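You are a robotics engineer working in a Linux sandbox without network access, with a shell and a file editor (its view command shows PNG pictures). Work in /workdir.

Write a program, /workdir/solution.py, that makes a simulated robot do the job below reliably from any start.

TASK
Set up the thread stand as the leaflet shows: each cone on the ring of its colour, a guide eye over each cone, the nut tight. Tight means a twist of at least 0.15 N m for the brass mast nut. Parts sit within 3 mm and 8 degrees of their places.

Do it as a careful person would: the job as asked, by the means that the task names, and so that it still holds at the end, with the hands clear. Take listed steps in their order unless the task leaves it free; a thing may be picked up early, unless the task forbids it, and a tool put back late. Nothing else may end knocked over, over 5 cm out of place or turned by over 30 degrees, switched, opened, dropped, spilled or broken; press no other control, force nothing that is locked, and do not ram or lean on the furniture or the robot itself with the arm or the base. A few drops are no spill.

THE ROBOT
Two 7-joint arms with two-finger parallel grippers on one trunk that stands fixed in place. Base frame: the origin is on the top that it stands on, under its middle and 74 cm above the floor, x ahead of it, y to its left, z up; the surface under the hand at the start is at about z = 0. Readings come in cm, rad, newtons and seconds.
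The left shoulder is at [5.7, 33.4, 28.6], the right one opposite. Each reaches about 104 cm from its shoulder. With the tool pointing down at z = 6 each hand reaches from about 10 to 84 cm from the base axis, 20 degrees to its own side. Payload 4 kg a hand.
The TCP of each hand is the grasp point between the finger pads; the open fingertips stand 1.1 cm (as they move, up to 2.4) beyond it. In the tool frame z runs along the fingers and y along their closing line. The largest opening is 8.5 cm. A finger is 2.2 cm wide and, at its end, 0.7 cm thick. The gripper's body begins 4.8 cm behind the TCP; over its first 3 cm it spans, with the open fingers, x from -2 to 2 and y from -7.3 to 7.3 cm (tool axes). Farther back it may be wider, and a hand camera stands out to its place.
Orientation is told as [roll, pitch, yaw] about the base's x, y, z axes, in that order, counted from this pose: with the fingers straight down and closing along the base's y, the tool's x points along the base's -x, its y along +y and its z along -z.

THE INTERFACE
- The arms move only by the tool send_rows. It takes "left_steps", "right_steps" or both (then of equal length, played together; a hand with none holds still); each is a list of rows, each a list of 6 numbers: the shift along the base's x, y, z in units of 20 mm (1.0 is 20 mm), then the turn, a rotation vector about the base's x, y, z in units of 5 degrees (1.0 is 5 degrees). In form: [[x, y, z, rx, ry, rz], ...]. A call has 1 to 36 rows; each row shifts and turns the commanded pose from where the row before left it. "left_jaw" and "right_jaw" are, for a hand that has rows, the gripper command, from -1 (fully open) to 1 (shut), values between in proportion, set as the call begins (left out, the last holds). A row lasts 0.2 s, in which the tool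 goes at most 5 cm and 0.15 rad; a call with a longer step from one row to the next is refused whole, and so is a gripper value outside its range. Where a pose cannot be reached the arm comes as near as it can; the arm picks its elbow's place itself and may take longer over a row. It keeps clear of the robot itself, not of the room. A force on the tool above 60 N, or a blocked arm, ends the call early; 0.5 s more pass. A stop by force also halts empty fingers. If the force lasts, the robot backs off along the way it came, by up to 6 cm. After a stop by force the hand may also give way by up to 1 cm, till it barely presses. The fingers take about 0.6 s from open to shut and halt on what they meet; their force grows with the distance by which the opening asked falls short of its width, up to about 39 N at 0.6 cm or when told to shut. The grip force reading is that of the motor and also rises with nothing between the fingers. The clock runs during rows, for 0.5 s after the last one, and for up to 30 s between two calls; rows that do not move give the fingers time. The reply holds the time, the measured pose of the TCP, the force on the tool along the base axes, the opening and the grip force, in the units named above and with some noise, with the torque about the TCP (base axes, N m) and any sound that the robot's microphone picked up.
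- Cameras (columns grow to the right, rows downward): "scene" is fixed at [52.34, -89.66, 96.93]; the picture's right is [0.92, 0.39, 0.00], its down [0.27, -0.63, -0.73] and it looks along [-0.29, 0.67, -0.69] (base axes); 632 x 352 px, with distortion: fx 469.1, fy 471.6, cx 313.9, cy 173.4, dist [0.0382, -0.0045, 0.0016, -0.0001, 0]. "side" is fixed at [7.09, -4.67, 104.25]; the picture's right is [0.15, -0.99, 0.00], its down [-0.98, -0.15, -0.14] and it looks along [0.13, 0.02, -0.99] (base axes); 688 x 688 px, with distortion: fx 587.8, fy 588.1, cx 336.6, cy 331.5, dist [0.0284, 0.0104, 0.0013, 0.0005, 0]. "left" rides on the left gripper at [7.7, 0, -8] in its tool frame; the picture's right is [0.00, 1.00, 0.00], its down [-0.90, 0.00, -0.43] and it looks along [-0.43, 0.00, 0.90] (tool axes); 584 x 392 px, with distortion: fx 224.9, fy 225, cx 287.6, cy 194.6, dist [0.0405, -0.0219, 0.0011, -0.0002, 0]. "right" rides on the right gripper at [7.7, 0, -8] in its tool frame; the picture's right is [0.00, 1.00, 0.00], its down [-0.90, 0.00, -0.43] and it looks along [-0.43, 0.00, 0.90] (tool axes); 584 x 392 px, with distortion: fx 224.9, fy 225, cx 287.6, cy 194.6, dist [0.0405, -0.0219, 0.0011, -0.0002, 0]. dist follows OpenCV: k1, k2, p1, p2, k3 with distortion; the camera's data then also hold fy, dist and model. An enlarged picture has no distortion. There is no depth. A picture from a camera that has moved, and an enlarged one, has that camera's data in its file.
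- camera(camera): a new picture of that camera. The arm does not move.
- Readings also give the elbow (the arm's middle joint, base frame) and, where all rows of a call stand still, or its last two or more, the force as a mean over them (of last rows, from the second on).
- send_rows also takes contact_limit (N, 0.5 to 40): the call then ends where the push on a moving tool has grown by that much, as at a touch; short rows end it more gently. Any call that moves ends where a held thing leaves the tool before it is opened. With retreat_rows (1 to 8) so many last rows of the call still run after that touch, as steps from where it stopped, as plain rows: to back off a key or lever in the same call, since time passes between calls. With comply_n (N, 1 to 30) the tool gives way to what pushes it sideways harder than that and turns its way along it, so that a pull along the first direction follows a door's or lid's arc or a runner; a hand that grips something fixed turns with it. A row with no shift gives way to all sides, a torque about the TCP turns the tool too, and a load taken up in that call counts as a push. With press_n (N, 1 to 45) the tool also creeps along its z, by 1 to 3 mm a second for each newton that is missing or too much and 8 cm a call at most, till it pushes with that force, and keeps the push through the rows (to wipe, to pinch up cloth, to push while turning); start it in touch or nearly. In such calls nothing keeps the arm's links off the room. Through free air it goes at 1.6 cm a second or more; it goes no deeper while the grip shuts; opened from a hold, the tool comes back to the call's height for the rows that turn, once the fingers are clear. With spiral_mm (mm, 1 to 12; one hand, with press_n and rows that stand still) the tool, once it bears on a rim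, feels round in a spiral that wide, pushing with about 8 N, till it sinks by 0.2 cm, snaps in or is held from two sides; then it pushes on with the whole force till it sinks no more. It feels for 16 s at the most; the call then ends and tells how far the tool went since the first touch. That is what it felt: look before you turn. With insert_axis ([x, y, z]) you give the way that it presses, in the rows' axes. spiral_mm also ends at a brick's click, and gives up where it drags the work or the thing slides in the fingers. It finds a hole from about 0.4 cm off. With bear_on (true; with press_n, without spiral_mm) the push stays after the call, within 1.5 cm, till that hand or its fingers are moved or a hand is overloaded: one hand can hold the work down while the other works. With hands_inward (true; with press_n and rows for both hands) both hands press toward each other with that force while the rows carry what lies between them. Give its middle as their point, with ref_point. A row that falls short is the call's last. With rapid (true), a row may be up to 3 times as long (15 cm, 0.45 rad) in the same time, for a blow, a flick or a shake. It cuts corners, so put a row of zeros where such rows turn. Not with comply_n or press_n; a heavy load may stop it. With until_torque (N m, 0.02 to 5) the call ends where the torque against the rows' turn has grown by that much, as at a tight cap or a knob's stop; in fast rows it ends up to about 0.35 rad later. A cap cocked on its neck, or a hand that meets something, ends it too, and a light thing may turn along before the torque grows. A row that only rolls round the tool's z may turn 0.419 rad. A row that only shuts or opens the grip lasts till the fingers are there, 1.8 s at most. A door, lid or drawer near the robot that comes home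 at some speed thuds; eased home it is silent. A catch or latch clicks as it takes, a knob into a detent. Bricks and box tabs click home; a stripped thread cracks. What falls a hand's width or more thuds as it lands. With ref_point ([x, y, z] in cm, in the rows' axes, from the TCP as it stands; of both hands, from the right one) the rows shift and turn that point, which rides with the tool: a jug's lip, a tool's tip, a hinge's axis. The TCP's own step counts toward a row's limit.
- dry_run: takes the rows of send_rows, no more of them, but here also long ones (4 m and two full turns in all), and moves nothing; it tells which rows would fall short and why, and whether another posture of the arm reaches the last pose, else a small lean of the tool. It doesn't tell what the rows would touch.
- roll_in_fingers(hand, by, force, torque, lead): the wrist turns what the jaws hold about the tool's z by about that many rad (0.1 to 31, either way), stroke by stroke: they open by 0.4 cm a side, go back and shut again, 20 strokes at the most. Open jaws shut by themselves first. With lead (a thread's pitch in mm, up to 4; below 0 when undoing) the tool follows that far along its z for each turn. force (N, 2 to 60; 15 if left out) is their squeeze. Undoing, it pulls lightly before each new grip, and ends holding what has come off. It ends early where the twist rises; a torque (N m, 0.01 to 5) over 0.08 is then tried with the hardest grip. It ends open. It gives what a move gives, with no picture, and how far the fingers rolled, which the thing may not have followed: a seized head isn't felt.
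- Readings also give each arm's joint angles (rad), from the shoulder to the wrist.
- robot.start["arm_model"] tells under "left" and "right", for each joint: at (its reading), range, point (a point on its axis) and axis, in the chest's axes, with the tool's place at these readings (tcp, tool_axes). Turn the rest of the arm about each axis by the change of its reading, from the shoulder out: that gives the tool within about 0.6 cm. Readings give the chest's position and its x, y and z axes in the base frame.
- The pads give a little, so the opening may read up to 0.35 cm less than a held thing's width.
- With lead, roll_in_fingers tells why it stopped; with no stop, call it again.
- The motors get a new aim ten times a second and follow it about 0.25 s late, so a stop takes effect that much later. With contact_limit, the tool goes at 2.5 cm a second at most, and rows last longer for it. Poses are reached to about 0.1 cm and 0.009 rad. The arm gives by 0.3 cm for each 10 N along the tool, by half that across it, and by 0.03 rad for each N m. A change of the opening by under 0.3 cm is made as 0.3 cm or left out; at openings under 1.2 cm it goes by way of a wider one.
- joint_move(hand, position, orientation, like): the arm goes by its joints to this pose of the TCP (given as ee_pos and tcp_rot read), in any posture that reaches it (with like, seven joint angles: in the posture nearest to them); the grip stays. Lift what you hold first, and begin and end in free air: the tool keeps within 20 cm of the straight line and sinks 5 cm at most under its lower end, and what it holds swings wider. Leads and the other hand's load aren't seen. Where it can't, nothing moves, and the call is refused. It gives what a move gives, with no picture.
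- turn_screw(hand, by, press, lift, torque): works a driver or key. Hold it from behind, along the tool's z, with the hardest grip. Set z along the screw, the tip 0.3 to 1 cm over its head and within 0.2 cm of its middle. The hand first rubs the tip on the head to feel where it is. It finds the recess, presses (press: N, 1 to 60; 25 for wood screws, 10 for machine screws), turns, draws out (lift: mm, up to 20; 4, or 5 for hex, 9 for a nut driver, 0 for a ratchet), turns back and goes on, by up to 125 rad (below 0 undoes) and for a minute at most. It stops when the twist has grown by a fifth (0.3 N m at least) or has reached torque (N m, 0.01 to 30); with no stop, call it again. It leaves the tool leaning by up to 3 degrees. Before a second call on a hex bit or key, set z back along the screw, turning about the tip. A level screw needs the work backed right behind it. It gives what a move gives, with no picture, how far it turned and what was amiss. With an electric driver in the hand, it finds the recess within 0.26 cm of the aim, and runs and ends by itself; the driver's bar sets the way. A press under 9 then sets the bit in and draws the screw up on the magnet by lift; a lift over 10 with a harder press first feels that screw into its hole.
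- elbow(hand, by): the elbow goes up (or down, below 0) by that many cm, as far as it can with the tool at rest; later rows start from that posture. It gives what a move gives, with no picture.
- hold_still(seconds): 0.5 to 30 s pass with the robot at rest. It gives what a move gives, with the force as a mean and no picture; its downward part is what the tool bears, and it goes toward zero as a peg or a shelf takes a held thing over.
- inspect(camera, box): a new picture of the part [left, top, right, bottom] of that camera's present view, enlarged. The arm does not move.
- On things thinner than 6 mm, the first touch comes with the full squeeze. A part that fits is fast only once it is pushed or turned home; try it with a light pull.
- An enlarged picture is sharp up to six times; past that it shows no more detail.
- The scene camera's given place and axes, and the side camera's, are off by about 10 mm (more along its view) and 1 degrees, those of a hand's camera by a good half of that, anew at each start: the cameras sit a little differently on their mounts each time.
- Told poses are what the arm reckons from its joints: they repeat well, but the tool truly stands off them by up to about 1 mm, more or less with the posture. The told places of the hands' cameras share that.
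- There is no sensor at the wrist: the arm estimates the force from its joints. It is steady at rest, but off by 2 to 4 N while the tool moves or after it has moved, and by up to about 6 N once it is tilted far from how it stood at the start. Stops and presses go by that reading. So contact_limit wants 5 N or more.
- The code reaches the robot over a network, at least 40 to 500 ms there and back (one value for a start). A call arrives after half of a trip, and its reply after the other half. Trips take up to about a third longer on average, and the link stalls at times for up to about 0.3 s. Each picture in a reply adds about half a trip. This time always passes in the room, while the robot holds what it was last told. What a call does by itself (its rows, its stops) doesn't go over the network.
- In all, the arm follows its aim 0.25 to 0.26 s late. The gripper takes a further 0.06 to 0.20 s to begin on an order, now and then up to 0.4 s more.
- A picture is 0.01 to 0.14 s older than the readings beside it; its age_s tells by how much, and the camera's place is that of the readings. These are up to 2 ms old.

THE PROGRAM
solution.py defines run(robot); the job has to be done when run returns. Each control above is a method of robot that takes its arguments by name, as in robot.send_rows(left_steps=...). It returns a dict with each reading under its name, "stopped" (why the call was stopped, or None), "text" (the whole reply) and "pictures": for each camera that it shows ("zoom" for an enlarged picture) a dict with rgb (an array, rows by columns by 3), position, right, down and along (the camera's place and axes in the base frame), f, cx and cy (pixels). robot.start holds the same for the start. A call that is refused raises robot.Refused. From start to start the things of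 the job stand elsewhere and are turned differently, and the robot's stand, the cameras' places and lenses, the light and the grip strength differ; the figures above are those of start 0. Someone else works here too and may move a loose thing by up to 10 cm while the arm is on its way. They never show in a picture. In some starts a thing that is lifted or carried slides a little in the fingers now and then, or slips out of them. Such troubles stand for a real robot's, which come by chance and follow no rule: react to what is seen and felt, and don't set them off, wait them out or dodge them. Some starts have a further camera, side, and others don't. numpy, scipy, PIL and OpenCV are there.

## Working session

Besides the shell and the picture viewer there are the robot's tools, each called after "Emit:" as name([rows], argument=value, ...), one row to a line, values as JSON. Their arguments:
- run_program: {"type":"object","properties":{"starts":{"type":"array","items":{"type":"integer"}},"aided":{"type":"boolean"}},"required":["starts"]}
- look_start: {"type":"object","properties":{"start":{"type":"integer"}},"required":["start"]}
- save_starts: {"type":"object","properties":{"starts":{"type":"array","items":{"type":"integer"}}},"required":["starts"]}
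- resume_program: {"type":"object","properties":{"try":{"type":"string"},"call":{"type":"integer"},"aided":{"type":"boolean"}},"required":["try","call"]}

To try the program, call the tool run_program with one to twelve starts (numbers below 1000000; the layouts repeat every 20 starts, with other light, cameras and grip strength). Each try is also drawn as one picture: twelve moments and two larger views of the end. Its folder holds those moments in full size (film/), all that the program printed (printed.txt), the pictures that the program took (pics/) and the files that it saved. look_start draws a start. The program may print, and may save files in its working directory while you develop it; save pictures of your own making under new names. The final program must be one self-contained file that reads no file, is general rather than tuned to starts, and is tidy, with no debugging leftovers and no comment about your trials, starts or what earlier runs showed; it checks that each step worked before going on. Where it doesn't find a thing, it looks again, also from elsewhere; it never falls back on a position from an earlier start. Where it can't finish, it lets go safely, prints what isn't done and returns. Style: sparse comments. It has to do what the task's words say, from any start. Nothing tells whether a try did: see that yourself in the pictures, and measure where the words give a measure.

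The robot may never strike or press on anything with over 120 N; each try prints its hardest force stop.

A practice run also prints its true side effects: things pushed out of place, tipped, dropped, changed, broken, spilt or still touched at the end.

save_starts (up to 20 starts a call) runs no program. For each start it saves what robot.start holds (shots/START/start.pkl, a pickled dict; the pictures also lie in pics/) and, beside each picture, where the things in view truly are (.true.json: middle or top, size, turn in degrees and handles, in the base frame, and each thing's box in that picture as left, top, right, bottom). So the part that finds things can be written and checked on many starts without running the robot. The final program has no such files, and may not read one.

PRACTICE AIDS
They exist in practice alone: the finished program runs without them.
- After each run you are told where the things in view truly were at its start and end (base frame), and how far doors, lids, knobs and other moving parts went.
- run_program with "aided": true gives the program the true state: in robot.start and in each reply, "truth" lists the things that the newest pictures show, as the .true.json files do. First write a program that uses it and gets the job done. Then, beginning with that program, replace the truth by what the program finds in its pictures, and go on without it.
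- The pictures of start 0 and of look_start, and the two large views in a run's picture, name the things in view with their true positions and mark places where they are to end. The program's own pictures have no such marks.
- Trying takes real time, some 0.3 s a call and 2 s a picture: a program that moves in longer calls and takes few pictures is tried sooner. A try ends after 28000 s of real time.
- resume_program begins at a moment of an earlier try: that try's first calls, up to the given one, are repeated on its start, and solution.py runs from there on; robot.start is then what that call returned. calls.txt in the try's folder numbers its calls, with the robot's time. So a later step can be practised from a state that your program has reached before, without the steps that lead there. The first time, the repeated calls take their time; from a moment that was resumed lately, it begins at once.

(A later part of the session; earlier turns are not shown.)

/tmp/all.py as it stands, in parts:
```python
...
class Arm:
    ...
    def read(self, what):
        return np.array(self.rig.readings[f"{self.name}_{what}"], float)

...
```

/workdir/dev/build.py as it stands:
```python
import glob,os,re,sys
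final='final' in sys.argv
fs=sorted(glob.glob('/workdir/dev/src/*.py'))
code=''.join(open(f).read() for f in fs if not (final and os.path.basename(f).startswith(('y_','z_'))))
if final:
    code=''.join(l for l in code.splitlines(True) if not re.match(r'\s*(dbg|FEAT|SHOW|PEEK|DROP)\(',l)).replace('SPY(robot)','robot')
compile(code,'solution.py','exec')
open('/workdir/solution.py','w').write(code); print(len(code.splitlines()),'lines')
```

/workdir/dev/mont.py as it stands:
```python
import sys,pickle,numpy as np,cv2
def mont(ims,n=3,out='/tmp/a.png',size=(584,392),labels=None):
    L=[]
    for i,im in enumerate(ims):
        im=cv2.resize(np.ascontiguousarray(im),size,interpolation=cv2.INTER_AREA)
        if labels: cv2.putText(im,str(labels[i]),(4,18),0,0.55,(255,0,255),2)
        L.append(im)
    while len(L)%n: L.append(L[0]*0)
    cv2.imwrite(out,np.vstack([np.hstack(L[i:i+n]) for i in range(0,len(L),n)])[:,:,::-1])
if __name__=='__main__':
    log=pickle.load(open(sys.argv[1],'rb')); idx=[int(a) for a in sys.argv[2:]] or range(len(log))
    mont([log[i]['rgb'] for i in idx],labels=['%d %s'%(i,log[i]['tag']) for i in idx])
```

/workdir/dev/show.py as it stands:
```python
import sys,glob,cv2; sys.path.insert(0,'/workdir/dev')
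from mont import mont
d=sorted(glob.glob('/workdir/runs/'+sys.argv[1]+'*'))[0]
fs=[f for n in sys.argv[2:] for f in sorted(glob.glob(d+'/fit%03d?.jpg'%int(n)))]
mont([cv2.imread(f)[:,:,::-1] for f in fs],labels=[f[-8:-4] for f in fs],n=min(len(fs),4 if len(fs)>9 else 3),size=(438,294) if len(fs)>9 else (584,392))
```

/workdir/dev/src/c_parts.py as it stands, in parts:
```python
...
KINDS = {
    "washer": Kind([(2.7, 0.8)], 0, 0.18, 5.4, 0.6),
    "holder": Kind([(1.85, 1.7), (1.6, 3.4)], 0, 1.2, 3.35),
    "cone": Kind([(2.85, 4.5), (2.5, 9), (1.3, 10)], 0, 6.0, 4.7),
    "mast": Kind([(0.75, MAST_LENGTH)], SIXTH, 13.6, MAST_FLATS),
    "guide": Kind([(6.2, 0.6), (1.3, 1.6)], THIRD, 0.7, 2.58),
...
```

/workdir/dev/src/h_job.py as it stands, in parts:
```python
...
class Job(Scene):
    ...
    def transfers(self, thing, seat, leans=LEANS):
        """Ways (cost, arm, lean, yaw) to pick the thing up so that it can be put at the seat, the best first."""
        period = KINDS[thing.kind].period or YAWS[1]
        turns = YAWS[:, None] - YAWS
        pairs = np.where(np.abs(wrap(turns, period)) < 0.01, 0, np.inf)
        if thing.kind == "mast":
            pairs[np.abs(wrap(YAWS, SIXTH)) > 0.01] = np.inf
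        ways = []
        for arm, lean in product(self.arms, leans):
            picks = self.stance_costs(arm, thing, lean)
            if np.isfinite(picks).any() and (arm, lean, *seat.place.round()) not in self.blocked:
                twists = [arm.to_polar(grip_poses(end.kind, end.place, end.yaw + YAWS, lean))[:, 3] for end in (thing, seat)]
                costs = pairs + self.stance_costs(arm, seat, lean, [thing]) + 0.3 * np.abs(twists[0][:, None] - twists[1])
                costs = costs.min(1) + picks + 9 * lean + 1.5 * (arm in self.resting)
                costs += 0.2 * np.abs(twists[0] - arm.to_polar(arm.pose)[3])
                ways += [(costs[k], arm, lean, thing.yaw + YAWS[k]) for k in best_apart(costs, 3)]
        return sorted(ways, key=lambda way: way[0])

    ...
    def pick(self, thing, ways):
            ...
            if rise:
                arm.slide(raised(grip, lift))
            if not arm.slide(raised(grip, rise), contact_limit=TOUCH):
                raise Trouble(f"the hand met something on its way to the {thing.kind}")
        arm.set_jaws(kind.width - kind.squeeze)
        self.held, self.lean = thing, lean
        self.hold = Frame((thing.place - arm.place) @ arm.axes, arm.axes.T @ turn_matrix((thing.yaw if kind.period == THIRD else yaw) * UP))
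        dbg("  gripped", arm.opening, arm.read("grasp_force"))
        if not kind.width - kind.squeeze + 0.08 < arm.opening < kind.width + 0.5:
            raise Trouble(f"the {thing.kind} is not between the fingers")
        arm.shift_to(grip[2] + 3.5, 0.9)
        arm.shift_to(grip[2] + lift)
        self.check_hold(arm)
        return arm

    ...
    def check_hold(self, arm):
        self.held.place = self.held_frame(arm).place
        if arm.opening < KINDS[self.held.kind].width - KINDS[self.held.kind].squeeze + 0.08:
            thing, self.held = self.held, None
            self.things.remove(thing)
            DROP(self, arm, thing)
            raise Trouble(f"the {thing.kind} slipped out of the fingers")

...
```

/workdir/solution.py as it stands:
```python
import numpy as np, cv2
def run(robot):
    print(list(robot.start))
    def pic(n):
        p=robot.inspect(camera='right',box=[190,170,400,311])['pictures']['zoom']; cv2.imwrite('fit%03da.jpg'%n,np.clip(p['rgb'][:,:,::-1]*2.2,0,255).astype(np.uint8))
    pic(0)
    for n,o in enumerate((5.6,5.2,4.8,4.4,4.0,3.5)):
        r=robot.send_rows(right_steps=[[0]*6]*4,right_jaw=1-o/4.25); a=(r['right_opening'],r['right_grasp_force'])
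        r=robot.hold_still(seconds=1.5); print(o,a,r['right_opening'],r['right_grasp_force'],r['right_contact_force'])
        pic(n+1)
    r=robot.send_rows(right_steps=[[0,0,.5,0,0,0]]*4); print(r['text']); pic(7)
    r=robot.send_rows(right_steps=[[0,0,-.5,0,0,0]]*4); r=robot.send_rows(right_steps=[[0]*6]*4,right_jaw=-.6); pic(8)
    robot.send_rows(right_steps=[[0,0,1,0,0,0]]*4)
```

Emit:
resume_program(try="009_start0", call=75)

```text
start 0: the program ran to its end; ended at 139 s after 25 calls; force stops 0; side effects: none; picture: runs/010_start0/film.png
truly, at the start (base frame, cm): thread stand base middle [26.5, 0.2, 2.7], turned -90.0 degrees; felt washer middle [10.2, 9.8, 0.4], turned 77.0 degrees; cone holder middle [23.0, -13.9, 1.7], turned 24.0 degrees; felt washer middle [24.8, 34.6, 0.4], turned 28.0 degrees; cone holder middle [11.6, -7.1, 1.7], turned -178.0 degrees; felt washer middle [0.6, 21.9, 0.4], turned 103.0 degrees; cone holder middle [22.3, -36.5, 1.7], turned 140.0 degrees; blue thread cone middle [38.4, 25.8, 5.0], turned -104.0 degrees; red thread cone middle [41.5, -12.5, 5.0], turned 90.0 degrees; yellow thread cone middle [38.8, 17.2, 5.0], turned 83.0 degrees; stand mast middle [41.3, -3.5, 10.1], turned -91.0 degrees; thread guide middle [33.5, -22.5, 0.8], turned -91.0 degrees; brass mast nut middle [26.9, 15.7, 0.7], turned 12.0 degrees; leaflet middle [58.3, -11.4, 13.3], turned -91.0 degrees; green thread cone middle [43.0, -22.0, 5.0], turned 90.0 degrees; mast block middle [41.3, -3.5, 1.8], turned -91.0 degrees
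truly, at the end (base frame, cm): thread stand base middle [26.5, 0.2, 2.7], turned -90.0 degrees; felt washer middle [10.1, 9.9, 0.4], turned 76.0 degrees; cone holder middle [23.0, -13.9, 1.7], turned 24.0 degrees; felt washer middle [24.8, 34.6, 0.4], turned 28.0 degrees; cone holder middle [11.6, -7.1, 1.7], turned -178.0 degrees; felt washer middle [0.6, 21.9, 0.4], turned 103.0 degrees; cone holder middle [22.3, -36.5, 1.7], turned 140.0 degrees; blue thread cone middle [38.4, 25.8, 5.0], turned -104.0 degrees; red thread cone middle [41.5, -12.5, 5.0], turned 90.0 degrees; yellow thread cone middle [38.8, 17.2, 5.0], turned 83.0 degrees; stand mast middle [41.3, -3.5, 10.1], turned -91.0 degrees; thread guide middle [33.5, -22.5, 0.8], turned -91.0 degrees; brass mast nut middle [26.9, 15.7, 0.7], turned 12.0 degrees; mast block middle [41.3, -3.5, 1.8], turned -91.0 degrees
truly, parts that move: light switch rocker turns from -7 (shut) to 7 (open) degrees: 7 at the start, 7 to 7 on the way, 7 at the end
['stopped', 'text', 't', 'left_ee_pos', 'left_tcp_rot', 'left_contact_force', 'left_wrist_torque', 'left_opening', 'left_grasp_force', 'left_joint angles', 'left_elbow', 'right_ee_pos', 'right_tcp_rot', 'right_contact_force', 'right_wrist_torque', 'right_opening', 'right_grasp_force', 'right_joint angles', 'right_elbow', "right joints allow a turn about the tool's z of", 'chest position', 'chest axes', 'pictures', 'arm_model']
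5.6 (5.6, 0.1) 5.6 0.1 [-0.1, 0.8, -0.1]
5.2 (5.25, 0.3) 5.25 1.4 [-0.2, 0.8, -0.1]
4.8 (4.67, 4.3) 4.67 4.8 [0.9, 1.9, 1.9]
4.4 (4.48, 7.7) 4.48 7.2 [1.0, 1.0, 3.5]
4.0 (4.29, 11.7) 4.29 12.3 [0.6, 0.7, 1.9]
3.5 (3.97, 25.3) 3.97 25.5 [0.4, 0.5, 3.2]
t: 132.7
left_ee_pos: [22.84, 57.94, 42.0]
left_tcp_rot: [-0.002, 0.002, 1.955]
left_contact_force: [0.8, 0.4, 0.2]
left_wrist_torque: [-0.04, 0.08, -0.06]
left_opening: 8.51
left_grasp_force: 0.0
left_joint angles: [0.003, -0.087, 0.904, 1.55, 0.066, 1.646, 2.089]
left_elbow: [2.8, 33.8, 70.5]
right_ee_pos: [10.15, 9.77, 6.26]
right_tcp_rot: [-0.005, 0.0, -1.567]
right_contact_force: [1.3, 1.0, -0.4]
right_wrist_torque: [-0.13, 0.13, -0.01]
right_opening: 3.92
right_grasp_force: 25.1
right_joint angles: [1.234, 0.66, -0.34, 1.883, 0.332, 0.654, -0.201]
right_elbow: [14.98, -9.01, 62.0]
right joints allow a turn about the tool's z of: [3.84, -4.014]
chest position: [-0.0, 0.01, 28.58]
chest axes: [[1.0, 0.0, 0.0], [0.0, 1.0, 0.0], [0.0, 0.0, 1.0]]
```

```bash
cd /workdir; python3 dev/show.py 010 0 1 2 3 4 5 6 7 8
```

```text
(no output)
```

View /tmp/a.png

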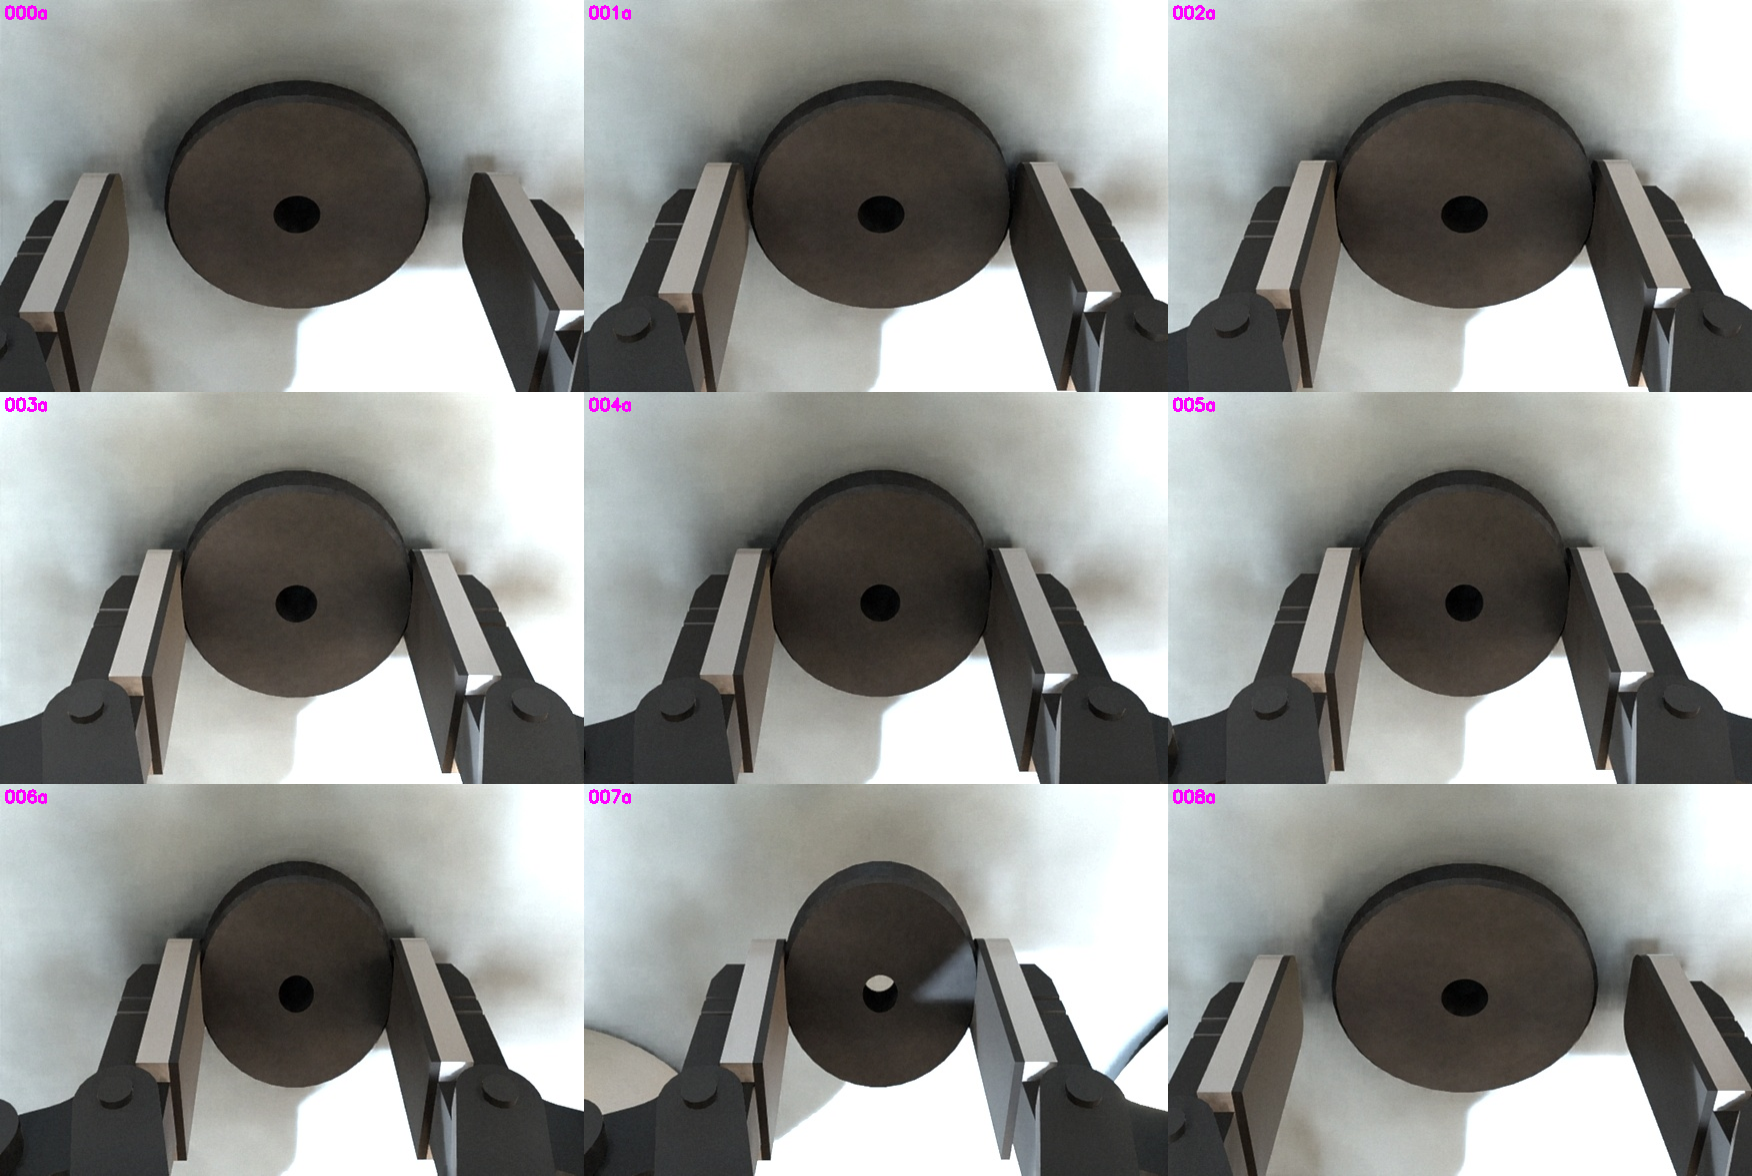

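```bash
cd /workdir/dev/src
python3 - <<'E'
s=open('c_parts.py').read()
s=s.replace("0, 0.18, 5.4, 0.6)","0, 0.18, 5.4, 0.55)")
open('c_parts.py','w').write(s)
s=open('h_job.py').read()
s=s.replace("if not kind.width - kind.squeeze + 0.08 < arm.opening < kind.width + 0.5:","if not kind.width - 0.8 < arm.opening < kind.width + 0.5:")
s=s.replace("if arm.opening < KINDS[self.held.kind].width - KINDS[self.held.kind].squeeze + 0.08:","if arm.opening < KINDS[self.held.kind].width - 0.8:")
s=s.replace('''        if thing.kind == "mast":
            views = [''','''        if thing.kind == "washer":
            outline = outline * np.where(np.isin(np.arange(11), (1, 4)), min((arm.opening + 0.1) / kind.width, 1), 1)
        if thing.kind == "mast":
            views = [''')
open('h_job.py','w').write(s)
E
cd /workdir; python3 dev/build.py
```

```text
1431 lines
```

Emit:
run_program(starts=[0], aided=true)

```text
start 0: the program ran to its end; ended at 549 s after 351 calls; force stops 0; side effects: stand guide is still touched; picture: runs/011_start0/film.png
truly, at the start (base frame, cm): thread stand base middle [26.5, 0.2, 2.7], turned -90.0 degrees; felt washer middle [10.2, 9.8, 0.4], turned 77.0 degrees; cone holder middle [23.0, -13.9, 1.7], turned 24.0 degrees; felt washer middle [24.8, 34.6, 0.4], turned 28.0 degrees; cone holder middle [11.6, -7.1, 1.7], turned -178.0 degrees; felt washer middle [0.6, 21.9, 0.4], turned 103.0 degrees; cone holder middle [22.3, -36.5, 1.7], turned 140.0 degrees; blue thread cone middle [38.4, 25.8, 5.0], turned -104.0 degrees; red thread cone middle [41.5, -12.5, 5.0], turned 90.0 degrees; yellow thread cone middle [38.8, 17.2, 5.0], turned 83.0 degrees; stand mast middle [41.3, -3.5, 10.1], turned -91.0 degrees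; thread guide middle [33.5, -22.5, 0.8], turned -91.0 degrees; brass mast nut middle [26.9, 15.7, 0.7], turned 12.0 degrees; leaflet middle [58.3, -11.4, 13.3], turned -91.0 degrees; green thread cone middle [43.0, -22.0, 5.0], turned 90.0 degrees; mast block middle [41.3, -3.5, 1.8], turned -91.0 degrees
truly, at the end (base frame, cm): thread stand base middle [26.5, 0.2, 2.7], turned -90.0 degrees; felt washer middle [31.9, 0.3, 1.8], turned 16.0 degrees; cone holder middle [23.7, 4.8, 3.9], turned 34.0 degrees; felt washer middle [23.8, 4.8, 1.8], turned 52.0 degrees; cone holder middle [31.8, 0.2, 3.9], turned -146.0 degrees; felt washer middle [23.8, -4.5, 1.8], turned -165.0 degrees; cone holder middle [23.8, -4.5, 3.9], turned 155.0 degrees; blue thread cone middle [31.8, 0.1, 7.2], turned -141.0 degrees; red thread cone middle [23.8, 4.8, 7.2], turned 81.0 degrees; yellow thread cone middle [23.7, -4.6, 7.2], turned 39.0 degrees; stand mast middle [26.5, 0.2, 10.7], turned -90.0 degrees; thread guide middle [22.4, 5.6, 26.2], turned -90.0 degrees; brass mast nut middle [26.9, 15.7, 0.7], turned 12.0 degrees; mast block middle [41.3, -3.5, 1.8], turned -91.0 degrees; chest section middle [22.8, -54.5, 1.2], turned -79.0 degrees; form plate middle [21.5, -67.5, 1.3], turned -84.0 degrees
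truly, parts that move: light switch rocker turns from -7 (shut) to 7 (open) degrees: 7 at the start, 7 to 7 on the way, 7 at the end
Not done: the mast is not where it was
```

```bash
cd /workdir; grep -v "move .*o [0-9.]*  $" runs/011_start0/dbg.txt | sed -n '22,$p' | cut -c1-260
```

```text
  fit guide  [32.06,-22.52,0.] yaw -0.015 match 0.98 #22 c72 true-err [-1.44, -0.02, 0.0] 0.1
  fit guide  [25.95,-75.09,0.] yaw 1.858 match 0.15 #23 c73 true-err [-7.55, -52.59, 0.0] -12.5
leaflet [48.77,-10.22,-0.1] 1.85 true-err [0.12, 1.01, -0.08]
STEP washer 89.5
pick washer [10.14,9.83,0.] right [0.,270.] cost 1.5
  fit washer  [10.1,9.79,0.] yaw 0.000 match 0.96 #24 c80 true-err [-0.1, -0.01, 0.0]
  fit washer  [10.12,9.76,0.] yaw 0.000 match 1.00 #25 c83 true-err [-0.08, -0.04, 0.0]
  gripped 4.93 2.4
  fit base  [26.37,0.19,0.04] yaw 0.006 match 0.81 #26 c90 true-err [-0.13, -0.01, 0.04] 0.4
  hold washer [-0.05,-0.04,0.1] [3.71,18.06,0.] match 0.86 #27 c91 true-err [-0.03, -0.07, 0.06]
  fit base  [26.39,0.18,0.03] yaw 0.007 match 0.73 #28 c94 true-err [-0.11, -0.02, 0.03] 0.4
  hold washer [-0.01,0.01,0.03] [1.88,3.86,-0.] match 0.85 #29 c95 true-err [-0.05, -0.02, 0.15]
    move right [31.84,0.2,3.32,-2.61,-0.02] miss [0.03,0.09,0.25] [-1.57,2.67,2.34] F [0.4,0.5,-0.2] o 4.88 stopped in row 19 (right hand): the force on the tool changed by as much as was asked; the commanded pose now lies on the row's line, as far along as th
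  inserted: short -0.05 F [0.4,0.5,-0.2]
  peek seated #30 c98 [('washer', [31.9, 0.3, 1.8], 16.0)]
  fit washer  [31.77,0.27,1.39] yaw 0.007 match 0.93 #31 c101 true-err [-0.13, -0.03, -0.01]
STEP washer 139.1
pick washer [24.76,34.54,0.] right [8.,255.] cost 2.1
  fit washer  [24.67,34.51,0.] yaw 0.000 match 1.00 #32 c104 true-err [-0.13, -0.09, 0.0]
  fit washer  [24.71,34.51,0.] yaw 0.000 match 1.00 #33 c107 true-err [-0.09, -0.09, 0.0]
  gripped 4.83 3.
  fit base  [26.35,0.2,0.03] yaw 0.006 match 0.67 #34 c114 true-err [-0.15, -0.0, 0.03] 0.4
  hold washer [-0.13,-0.12,0.06] [-0.79,15.31,-0.] match 0.85 #35 c115 true-err [-0.05, -0.07, 0.05]
  fit base  [26.37,0.2,0.03] yaw 0.007 match 0.71 #36 c118 true-err [-0.13, 0.0, 0.03] 0.4
  hold washer [0.,-0.01,-0.01] [-0.5,6.99,0.] match 0.83 #37 c119 true-err [-0.11, 0.02, 0.03]
    move right [23.73,4.86,3.51,-1.43,0.12] miss [0.03,-0.01,0.25] [0.3,0.04,-0.44] F [0.,-0.9,1.7] o 4.83 stopped in row 19 (right hand): the force on the tool changed by as much as was asked; the commanded pose now lies on the row's line, as far along as the
  inserted: short -0.05 F [0.,-0.9,1.7]
  peek seated #38 c122 [('washer', [23.8, 4.9, 1.9], 52.0)]
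  fit washer  [23.71,4.8,1.34] yaw 0.007 match 0.98 #39 c125 true-err [-0.09, -0.1, -0.06]
STEP washer 179.6
pick washer [0.6,21.93,0.] right [22.,307.5] cost 9.3
pick washer [0.6,21.93,0.] right [29.,307.5] cost 9.5
  fit washer  [0.56,21.86,0.] yaw 0.000 match 0.99 #40 c128 true-err [-0.04, -0.04, 0.0]
  fit washer  [0.55,21.9,0.] yaw 0.000 match 0.99 #41 c131 true-err [-0.05, 0.0, 0.0]
  gripped 4.8 4.7
  fit base  [26.34,0.12,-0.02] yaw 0.015 match 0.82 #42 c138 true-err [-0.16, -0.08, -0.02] 0.9
  hold washer [-0.09,0.17,-0.21] [0.95,13.93,0.] match 0.84 #43 c139 true-err [-0.12, -0.03, 0.07]
  fit base  [26.39,0.2,0.04] yaw 0.008 match 0.74 #44 c142 true-err [-0.11, 0.0, 0.04] 0.5
  hold washer [0.04,-0.02,0.05] [2.2,2.9,-0.] match 0.83 #45 c143 true-err [-0.1, -0.01, 0.01]
    move right [24.22,-4.35,3.87,0.53,0.49] miss [0.01,0.05,0.2] [-0.42,-2.78,-0.93] F [1.,1.3,0.7] o 4.77 stopped in row 19 (right hand): the force on the tool changed by as much as was asked; the commanded pose now lies on the row's line, as far along as the
  inserted: short -0.10 F [1.,1.3,0.7]
  peek seated #46 c146 [('washer', [23.8, -4.5, 1.8], -165.0)]
  fit washer  [23.76,-4.53,1.35] yaw 0.008 match 0.97 #47 c149 true-err [-0.04, -0.03, -0.05]
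STEP holder 221.5
pick holder [11.6,-7.09,0.] right [0.,187.5] cost 2.9
  fit holder  [11.52,-7.11,0.] yaw 0.000 match 0.94 #48 c152 true-err [-0.08, -0.01, 0.0]
  fit holder  [11.5,-7.13,0.] yaw 0.000 match 0.91 #49 c155 true-err [-0.1, -0.03, 0.0]
  gripped 3.55 38.9
  fit base  [26.37,0.19,0.02] yaw 0.007 match 0.71 #50 c162 true-err [-0.13, -0.01, 0.02] 0.4
  hold holder [-0.06,-0.07,0.1] [-4.12,4.84,0.] match 0.99 #51 c163 true-err [-0.03, 0.02, 0.08]
  fit base  [26.49,0.24,-0.04] yaw 0.038 match 0.58 #52 c166 true-err [-0.01, 0.04, -0.04] 2.2
  hold holder [-0.07,-0.,0.04] [0.06,0.3,0.] match 0.99 #53 c167 true-err [-0.07, 0.01, 0.11]
    move right [31.79,0.31,5.27,-2.61,-0.01] miss [-0.04,-0.08,3.39] [0.58,-0.98,-2.03] F [-1.2,-0.5,-0.5] o 3.55 stopped in row 5 (right hand): the force on the tool changed by as much as was asked; the commanded pose now lies on the row's line, as far along 
  inserted: short 3.09 F [-1.2,-0.5,-0.5]
  peek seated #54 c170 [('washer', [31.9, 0.3, 1.8], 16.0), ('holder', [31.9, 0.3, 6.8], -155.0)]
  fit holder  [32.6,0.86,5.83] yaw 0.038 match 0.21 #55 c173 true-err [0.7, 0.56, 3.63]
STEP holder 261.7
pick holder [22.98,-13.96,0.] right [0.,270.] cost 2.4
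  fit holder  [22.91,-13.97,0.] yaw 0.000 match 0.89 #56 c176 true-err [-0.09, -0.07, 0.0]
  fit holder  [22.9,-13.97,0.] yaw 0.000 match 0.90 #57 c179 true-err [-0.1, -0.07, 0.0]
  gripped 3.55 39.1
  fit base  [26.38,0.2,0.04] yaw 0.007 match 0.70 #58 c186 true-err [-0.12, 0.0, 0.04] 0.4
  hold holder [-0.07,-0.08,0.07] [-0.69,4.6,0.] match 0.92 #59 c187 true-err [-0.09, 0.05, 0.11]
  fit base  [26.34,0.33,-0.06] yaw -0.013 match 0.63 #60 c190 true-err [-0.16, 0.13, -0.06] -0.8
  hold holder [-0.04,0.02,-0.02] [0.03,0.79,-0.] match 0.90 #61 c191 true-err [-0.1, 0.07, 0.07]
    move right [23.81,4.96,5.35,-1.27,-0.01] miss [-0.04,-0.05,3.35] [-3.46,-1.06,-1.99] F [0.9,-0.9,1.8] o 3.55 stopped in row 5 (right hand): the force on the tool changed by as much as was asked; the commanded pose now lies on the row's line, as far along a
  inserted: short 3.05 F [0.9,-0.9,1.8]
  peek seated #62 c194 [('holder', [23.8, 5.0, 6.8], 41.0), ('washer', [23.8, 4.9, 1.8], 52.0)]
  fit holder  [23.39,5.51,4.98] yaw -0.013 match 0.21 #63 c197 true-err [-0.31, 0.71, 2.78]
STEP holder 298.4
pick holder [22.29,-36.62,0.] left [15.,67.5] cost 5.0
    dry left left hand would fall short: row 26, 27, 28 (row 26: joint 4 at its end (1 is at the shoulder); short by 5.7 cm and 0.0 rad; another posture of the arm reaches the last pose)
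    dry left left hand would fall short: row 26, 27, 28 (row 26: joint 4 at its end (1 is at the shoulder); short by 5.7 cm and 0.0 rad; another posture of the arm reaches the last pose)
    dry left left hand would fall short: row 26, 27, 28 (row 26: joint 4 at its end (1 is at the shoulder); short by 2.4 cm and 0.0 rad; another posture of the arm reaches the last pose)
pick holder [22.29,-36.62,0.] left [15.,97.5] cost 5.4
    dry left left hand would fall short: row 26, 27 (row 26: joint 4 at its end (1 is at the shoulder); short by 4.0 cm and 0.0 rad; another posture of the arm reaches the last pose)
    dry left left hand would fall short: row 26, 27 (row 26: joint 4 at its end (1 is at the shoulder); short by 4.0 cm and 0.0 rad; another posture of the arm reaches the last pose)
    dry left left hand would fall short: row 26, 27 (row 26: joint 4 at its end (1 is at the shoulder); short by 0.7 cm and 0.0 rad; another posture of the arm reaches the last pose)
pick holder [22.29,-36.62,0.] left [22.,52.5] cost 5.8
    dry left left hand would fall short: row 26, 27 (row 26: joint 4 at its end (1 is at the shoulder); short by 4.4 cm and 0.0 rad; another posture of the arm reaches the last pose)
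    dry left left hand would fall short: row 26, 27 (row 26: joint 4 at its end (1 is at the shoulder); short by 4.3 cm and 0.0 rad; another posture of the arm reaches the last pose)
    dry left left hand would fall short: row 26, 27 (row 26: joint 4 at its end (1 is at the shoulder); short by 1.0 cm and 0.0 rad; another posture of the arm reaches the last pose)
pick holder [22.29,-36.62,0.] left [8.,97.5] cost 6.1
    dry left left hand would fall short: row 25, 26, 27, 28, 29, 30 (row 25: joint 4, 6 at its end (1 is at the shoulder); short by 1.2 cm and 0.0 rad; another posture of the arm reaches the last pose)
    dry left left hand would fall short: row 25, 26, 27, 28, 29, 30 (row 25: joint 6 at its end (1 is at the shoulder); short by 1.7 cm and 0.0 rad; another posture of the arm reaches the last pose)
    dry left left hand would fall short: row 25, 26, 27, 28, 29, 30 (row 25: joint 4, 6 at its end (1 is at the shoulder); short by 1.8 cm and 0.0 rad; another posture of the arm reaches the last pose)
pick holder [22.29,-36.62,0.] left [22.,82.5] cost 6.3
  fit holder  [22.24,-36.48,0.] yaw 0.000 match 0.94 #64 c215 true-err [-0.06, 0.02, 0.0]
  fit holder  [22.24,-36.45,0.] yaw 0.000 match 0.96 #65 c218 true-err [-0.06, 0.05, 0.0]
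  gripped 3.52 38.7
  fit base  [26.39,0.2,0.05] yaw 0.010 match 0.92 #66 c225 true-err [-0.11, 0.0, 0.05] 0.6
  hold holder [-0.12,0.14,0.02] [-3.46,8.68,0.] match 0.96 #67 c226 true-err [-0.12, -0.03, 0.09]
  fit base  [26.4,0.23,0.06] yaw 0.008 match 0.67 #68 c229 true-err [-0.1, 0.03, 0.06] 0.5
  hold holder [0.07,-0.03,0.07] [-0.22,-5.32,0.] match 0.99 #69 c230 true-err [-0.06, -0.01, 0.1]
    move left [23.77,-4.14,5.68,1.69,0.38] miss [-0.,-0.04,0.29] [-1.15,-2.,-2.33] F [1.1,-0.4,0.4] o 3.52 stopped in row 16 (left hand): the force on the tool changed by as much as was asked; the commanded pose now lies on the row's line, as far along as the 
  inserted: short -0.00 F [1.1,-0.4,0.4]
  peek seated #70 c233 [('washer', [23.8, -4.5, 1.8], -165.0), ('holder', [23.8, -4.5, 3.9], 153.0)]
  fit holder  [23.71,-4.52,2.27] yaw 0.008 match 0.96 #71 c236 true-err [-0.09, -0.02, 0.07]
STEP blue cone 358.6
pick cone [38.41,25.82,0.] left [0.,120.] cost 0.9
  fit cone blue [38.31,25.82,0.] yaw 0.000 match 0.64 #72 c239 true-err [-0.09, 0.02, 0.0]
  fit cone blue [38.33,25.81,0.] yaw 0.000 match 0.57 #73 c242 true-err [-0.07, 0.01, 0.0]
  gripped 4.8 39.2
  fit base  [26.42,0.24,0.01] yaw 0.008 match 0.80 #74 c249 true-err [-0.08, 0.04, 0.01] 0.5
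  hold cone [0.33,0.1,-0.08] [-3.73,-22.33,-0.] match 0.48 #75 c250 true-err [-0.1, 0.21, -0.09]
  hold cone [0.24,0.09,0.28] [-2.45,-45.13,-0.05] match 0.37 #76 c250 true-err [-0.11, 0.0, 0.26]
  fit base  [26.39,0.22,0.02] yaw 0.008 match 0.76 #77 c253 true-err [-0.11, 0.02, 0.02] 0.5
  hold cone [0.17,0.13,0.15] [-5.36,-21.19,0.] match 0.28 #78 c254 true-err [-0.19, 0.15, 0.1]
  hold cone [0.01,0.05,0.7] [-1.04,-66.3,-0.03] match 0.41 #79 c254 true-err [-0.14, -0.24, 0.63]
  inserted: short -0.09 F [-0.2,-0.3,4.1]
  peek seated #80 c257 [('washer', [31.9, 0.3, 1.8], 16.0), ('holder', [31.8, 0.2, 3.8], -146.0), ('d cone', [31.8, 0.2, 7.1], -141.0)]
  fit cone blue [31.74,0.17,2.29] yaw 0.008 match 0.60 #81 c260 true-err [-0.06, 0.07, 0.09]
STEP red cone 399.6
pick cone [41.52,-12.56,0.] left [0.,135.] cost 1.1
  fit cone red [41.41,-12.51,0.] yaw 0.000 match 0.62 #82 c263 true-err [-0.09, -0.01, 0.0]
  fit cone red [41.39,-12.5,0.] yaw 0.000 match 0.60 #83 c266 true-err [-0.11, 0.0, 0.0]
  gripped 4.83 39.1
  fit base  [26.37,0.21,0.] yaw 0.007 match 1.00 #84 c273 true-err [-0.13, 0.01, 0.0] 0.4
  hold cone [0.16,0.08,0.06] [-2.89,-53.69,0.] match 0.42 #85 c274 true-err [-0.14, -0.04, 0.42]
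  hold cone [0.16,0.07,0.11] [-2.36,-57.22,-0.07] match 0.38 #86 c274 true-err [-0.11, -0.05, 0.46]
  fit base  [26.42,0.21,-0.06] yaw 0.008 match 0.99 #87 c277 true-err [-0.08, 0.01, -0.06] 0.4
  hold cone [-0.09,0.08,0.] [-5.57,-19.35,0.] match 0.26 #88 c278 true-err [-0.02, -0.1, 0.36]
  hold cone [-1.14,0.05,0.6] [1.46,17.5,-0.01] match 0.40 #89 c278 true-err [0.57, -0.74, 0.96]
    move left [23.74,4.84,9.97,2.23,0.01] miss [0.02,-0.02,0.72] [1.57,1.23,1.75] F [-0.4,0.,0.5] o 4.77 stopped in row 17 (left hand): the force on the tool changed by as much as was asked; the commanded pose now lies on the row's line, as far along as the to
  inserted: short 0.42 F [-0.4,0.,0.5]
  peek seated #90 c281 [('holder', [23.7, 4.8, 3.9], 34.0), ('washer', [23.8, 4.9, 1.8], 52.0), ('d cone', [23.8, 4.8, 7.2], 81.0)]
  fit cone red [23.69,4.8,2.29] yaw 0.008 match 0.57 #91 c284 true-err [-0.11, -0.0, 0.09]
STEP yellow cone 440.9
pick cone [38.82,17.23,0.] left [0.,112.5] cost 0.4
  fit cone yellow [38.75,17.24,0.] yaw 0.000 match 0.62 #92 c287 true-err [-0.05, 0.04, 0.0]
  fit cone yellow [38.73,17.23,0.] yaw 0.000 match 0.52 #93 c290 true-err [-0.07, 0.03, 0.0]
  gripped 4.64 33.9
  fit base  [26.41,0.27,0.02] yaw 0.008 match 0.70 #94 c297 true-err [-0.09, 0.07, 0.02] 0.4
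  hold cone [0.33,0.03,0.] [-1.23,-22.76,-0.] match 0.59 #95 c298 true-err [-0.01, 0.24, -0.07]
  fit base  [26.35,0.13,-0.05] yaw 0.019 match 0.60 #96 c301 true-err [-0.15, -0.07, -0.05] 1.1
  hold cone [-0.08,-0.01,-0.04] [-0.62,2.1,0.] match 0.58 #97 c302 true-err [-0.03, 0.2, -0.01]
    move left [23.75,-4.64,10.11,1.19,0.02] miss [0.05,0.,0.34] [3.97,2.71,2.17] F [0.4,0.1,2.8] o 4.64 stopped in row 17 (left hand): the force on the tool changed by as much as was asked; the commanded pose now lies on the row's line, as far along as the too
  inserted: short 0.04 F [0.4,0.1,2.8]
  peek seated #98 c305 [('washer', [23.8, -4.5, 1.8], -165.0), ('holder', [23.8, -4.5, 3.9], 154.0), ('d cone', [23.7, -4.7, 7.2], 39.0)]
  fit cone yellow [23.65,-4.51,2.27] yaw 0.019 match 0.60 #99 c308 true-err [-0.05, 0.09, 0.07]
STEP mast 482.3
  fit mast  [41.24,-3.44,0.8] yaw -0.022 match 1.00 #100 c311 true-err [-0.06, 0.06, 0.02] -0.3
pick mast [41.24,-3.44,0.8] left [0.,118.72] cost 0.4
  gripped 1.2 32.3
  fit base  [26.41,0.23,0.04] yaw 0.008 match 0.88 #101 c322 true-err [-0.09, 0.03, 0.04] 0.4
  hold mast [-0.08,-0.01,0.04] [-1.08,-15.65,-0.] match 0.81 #102 c324 true-err [0.03, -0.11, 0.05] -0.7
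  fit base  [26.41,0.22,0.01] yaw 0.008 match 0.99 #103 c327 true-err [-0.09, 0.02, 0.01] 0.5
  hold mast [0.06,-0.02,-0.05] [-1.16,1.15,0.] match 0.86 #104 c329 true-err [-0.01, -0.11, -0.03] -0.6
    move left [26.3,0.5,16.77,2.1,0.02] miss [0.04,-0.05,0.69] [1.59,-3.7,-0.15] F [-0.5,-1.7,0.5] o 1.2 stopped in row 15 (left hand): the force on the tool changed by as much as was asked; the commanded pose now lies on the row's line, as far along as the to
  inserted: short 0.39 F [-0.5,-1.7,0.5]
  peek seated #105 c332 [('d base', [26.5, 0.2, 2.7], -90.0), ('d mast', [26.4, 0.3, 10.7], -89.0)]
  fit mast  [26.41,0.2,1.52] yaw 0.007 match 0.85 #106 c335 true-err [-0.09, -0.0, 0.15] 0.4
STEP guide 523.0
pick guide [32.06,-22.52,0.] left [0.,134.12] cost 2.1
  fit guide  [32.07,-22.49,0.] yaw -0.015 match 0.94 #107 c338 true-err [-1.43, 0.01, 0.0] 0.2
  fit guide  [32.05,-22.48,0.] yaw -0.014 match 0.88 #108 c341 true-err [-1.45, 0.02, -0.0] 0.2
  gripped 2.69 36.9
  fit mast  [26.5,0.2,1.4] yaw 0.008 match 0.00 #108 c350 true-err [0.0, -0.0, 0.03] 0.5
  fit mast  [26.5,0.2,1.4] yaw 0.008 match 0.00 #108 c351 true-err [0.0, -0.0, 0.03] 0.5
```

```bash
cd /workdir; python3 dev/show.py 011 26 27 28 34 50 52 60 53 73 75 78 97 102 103 106
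```

```text
(no output)
```

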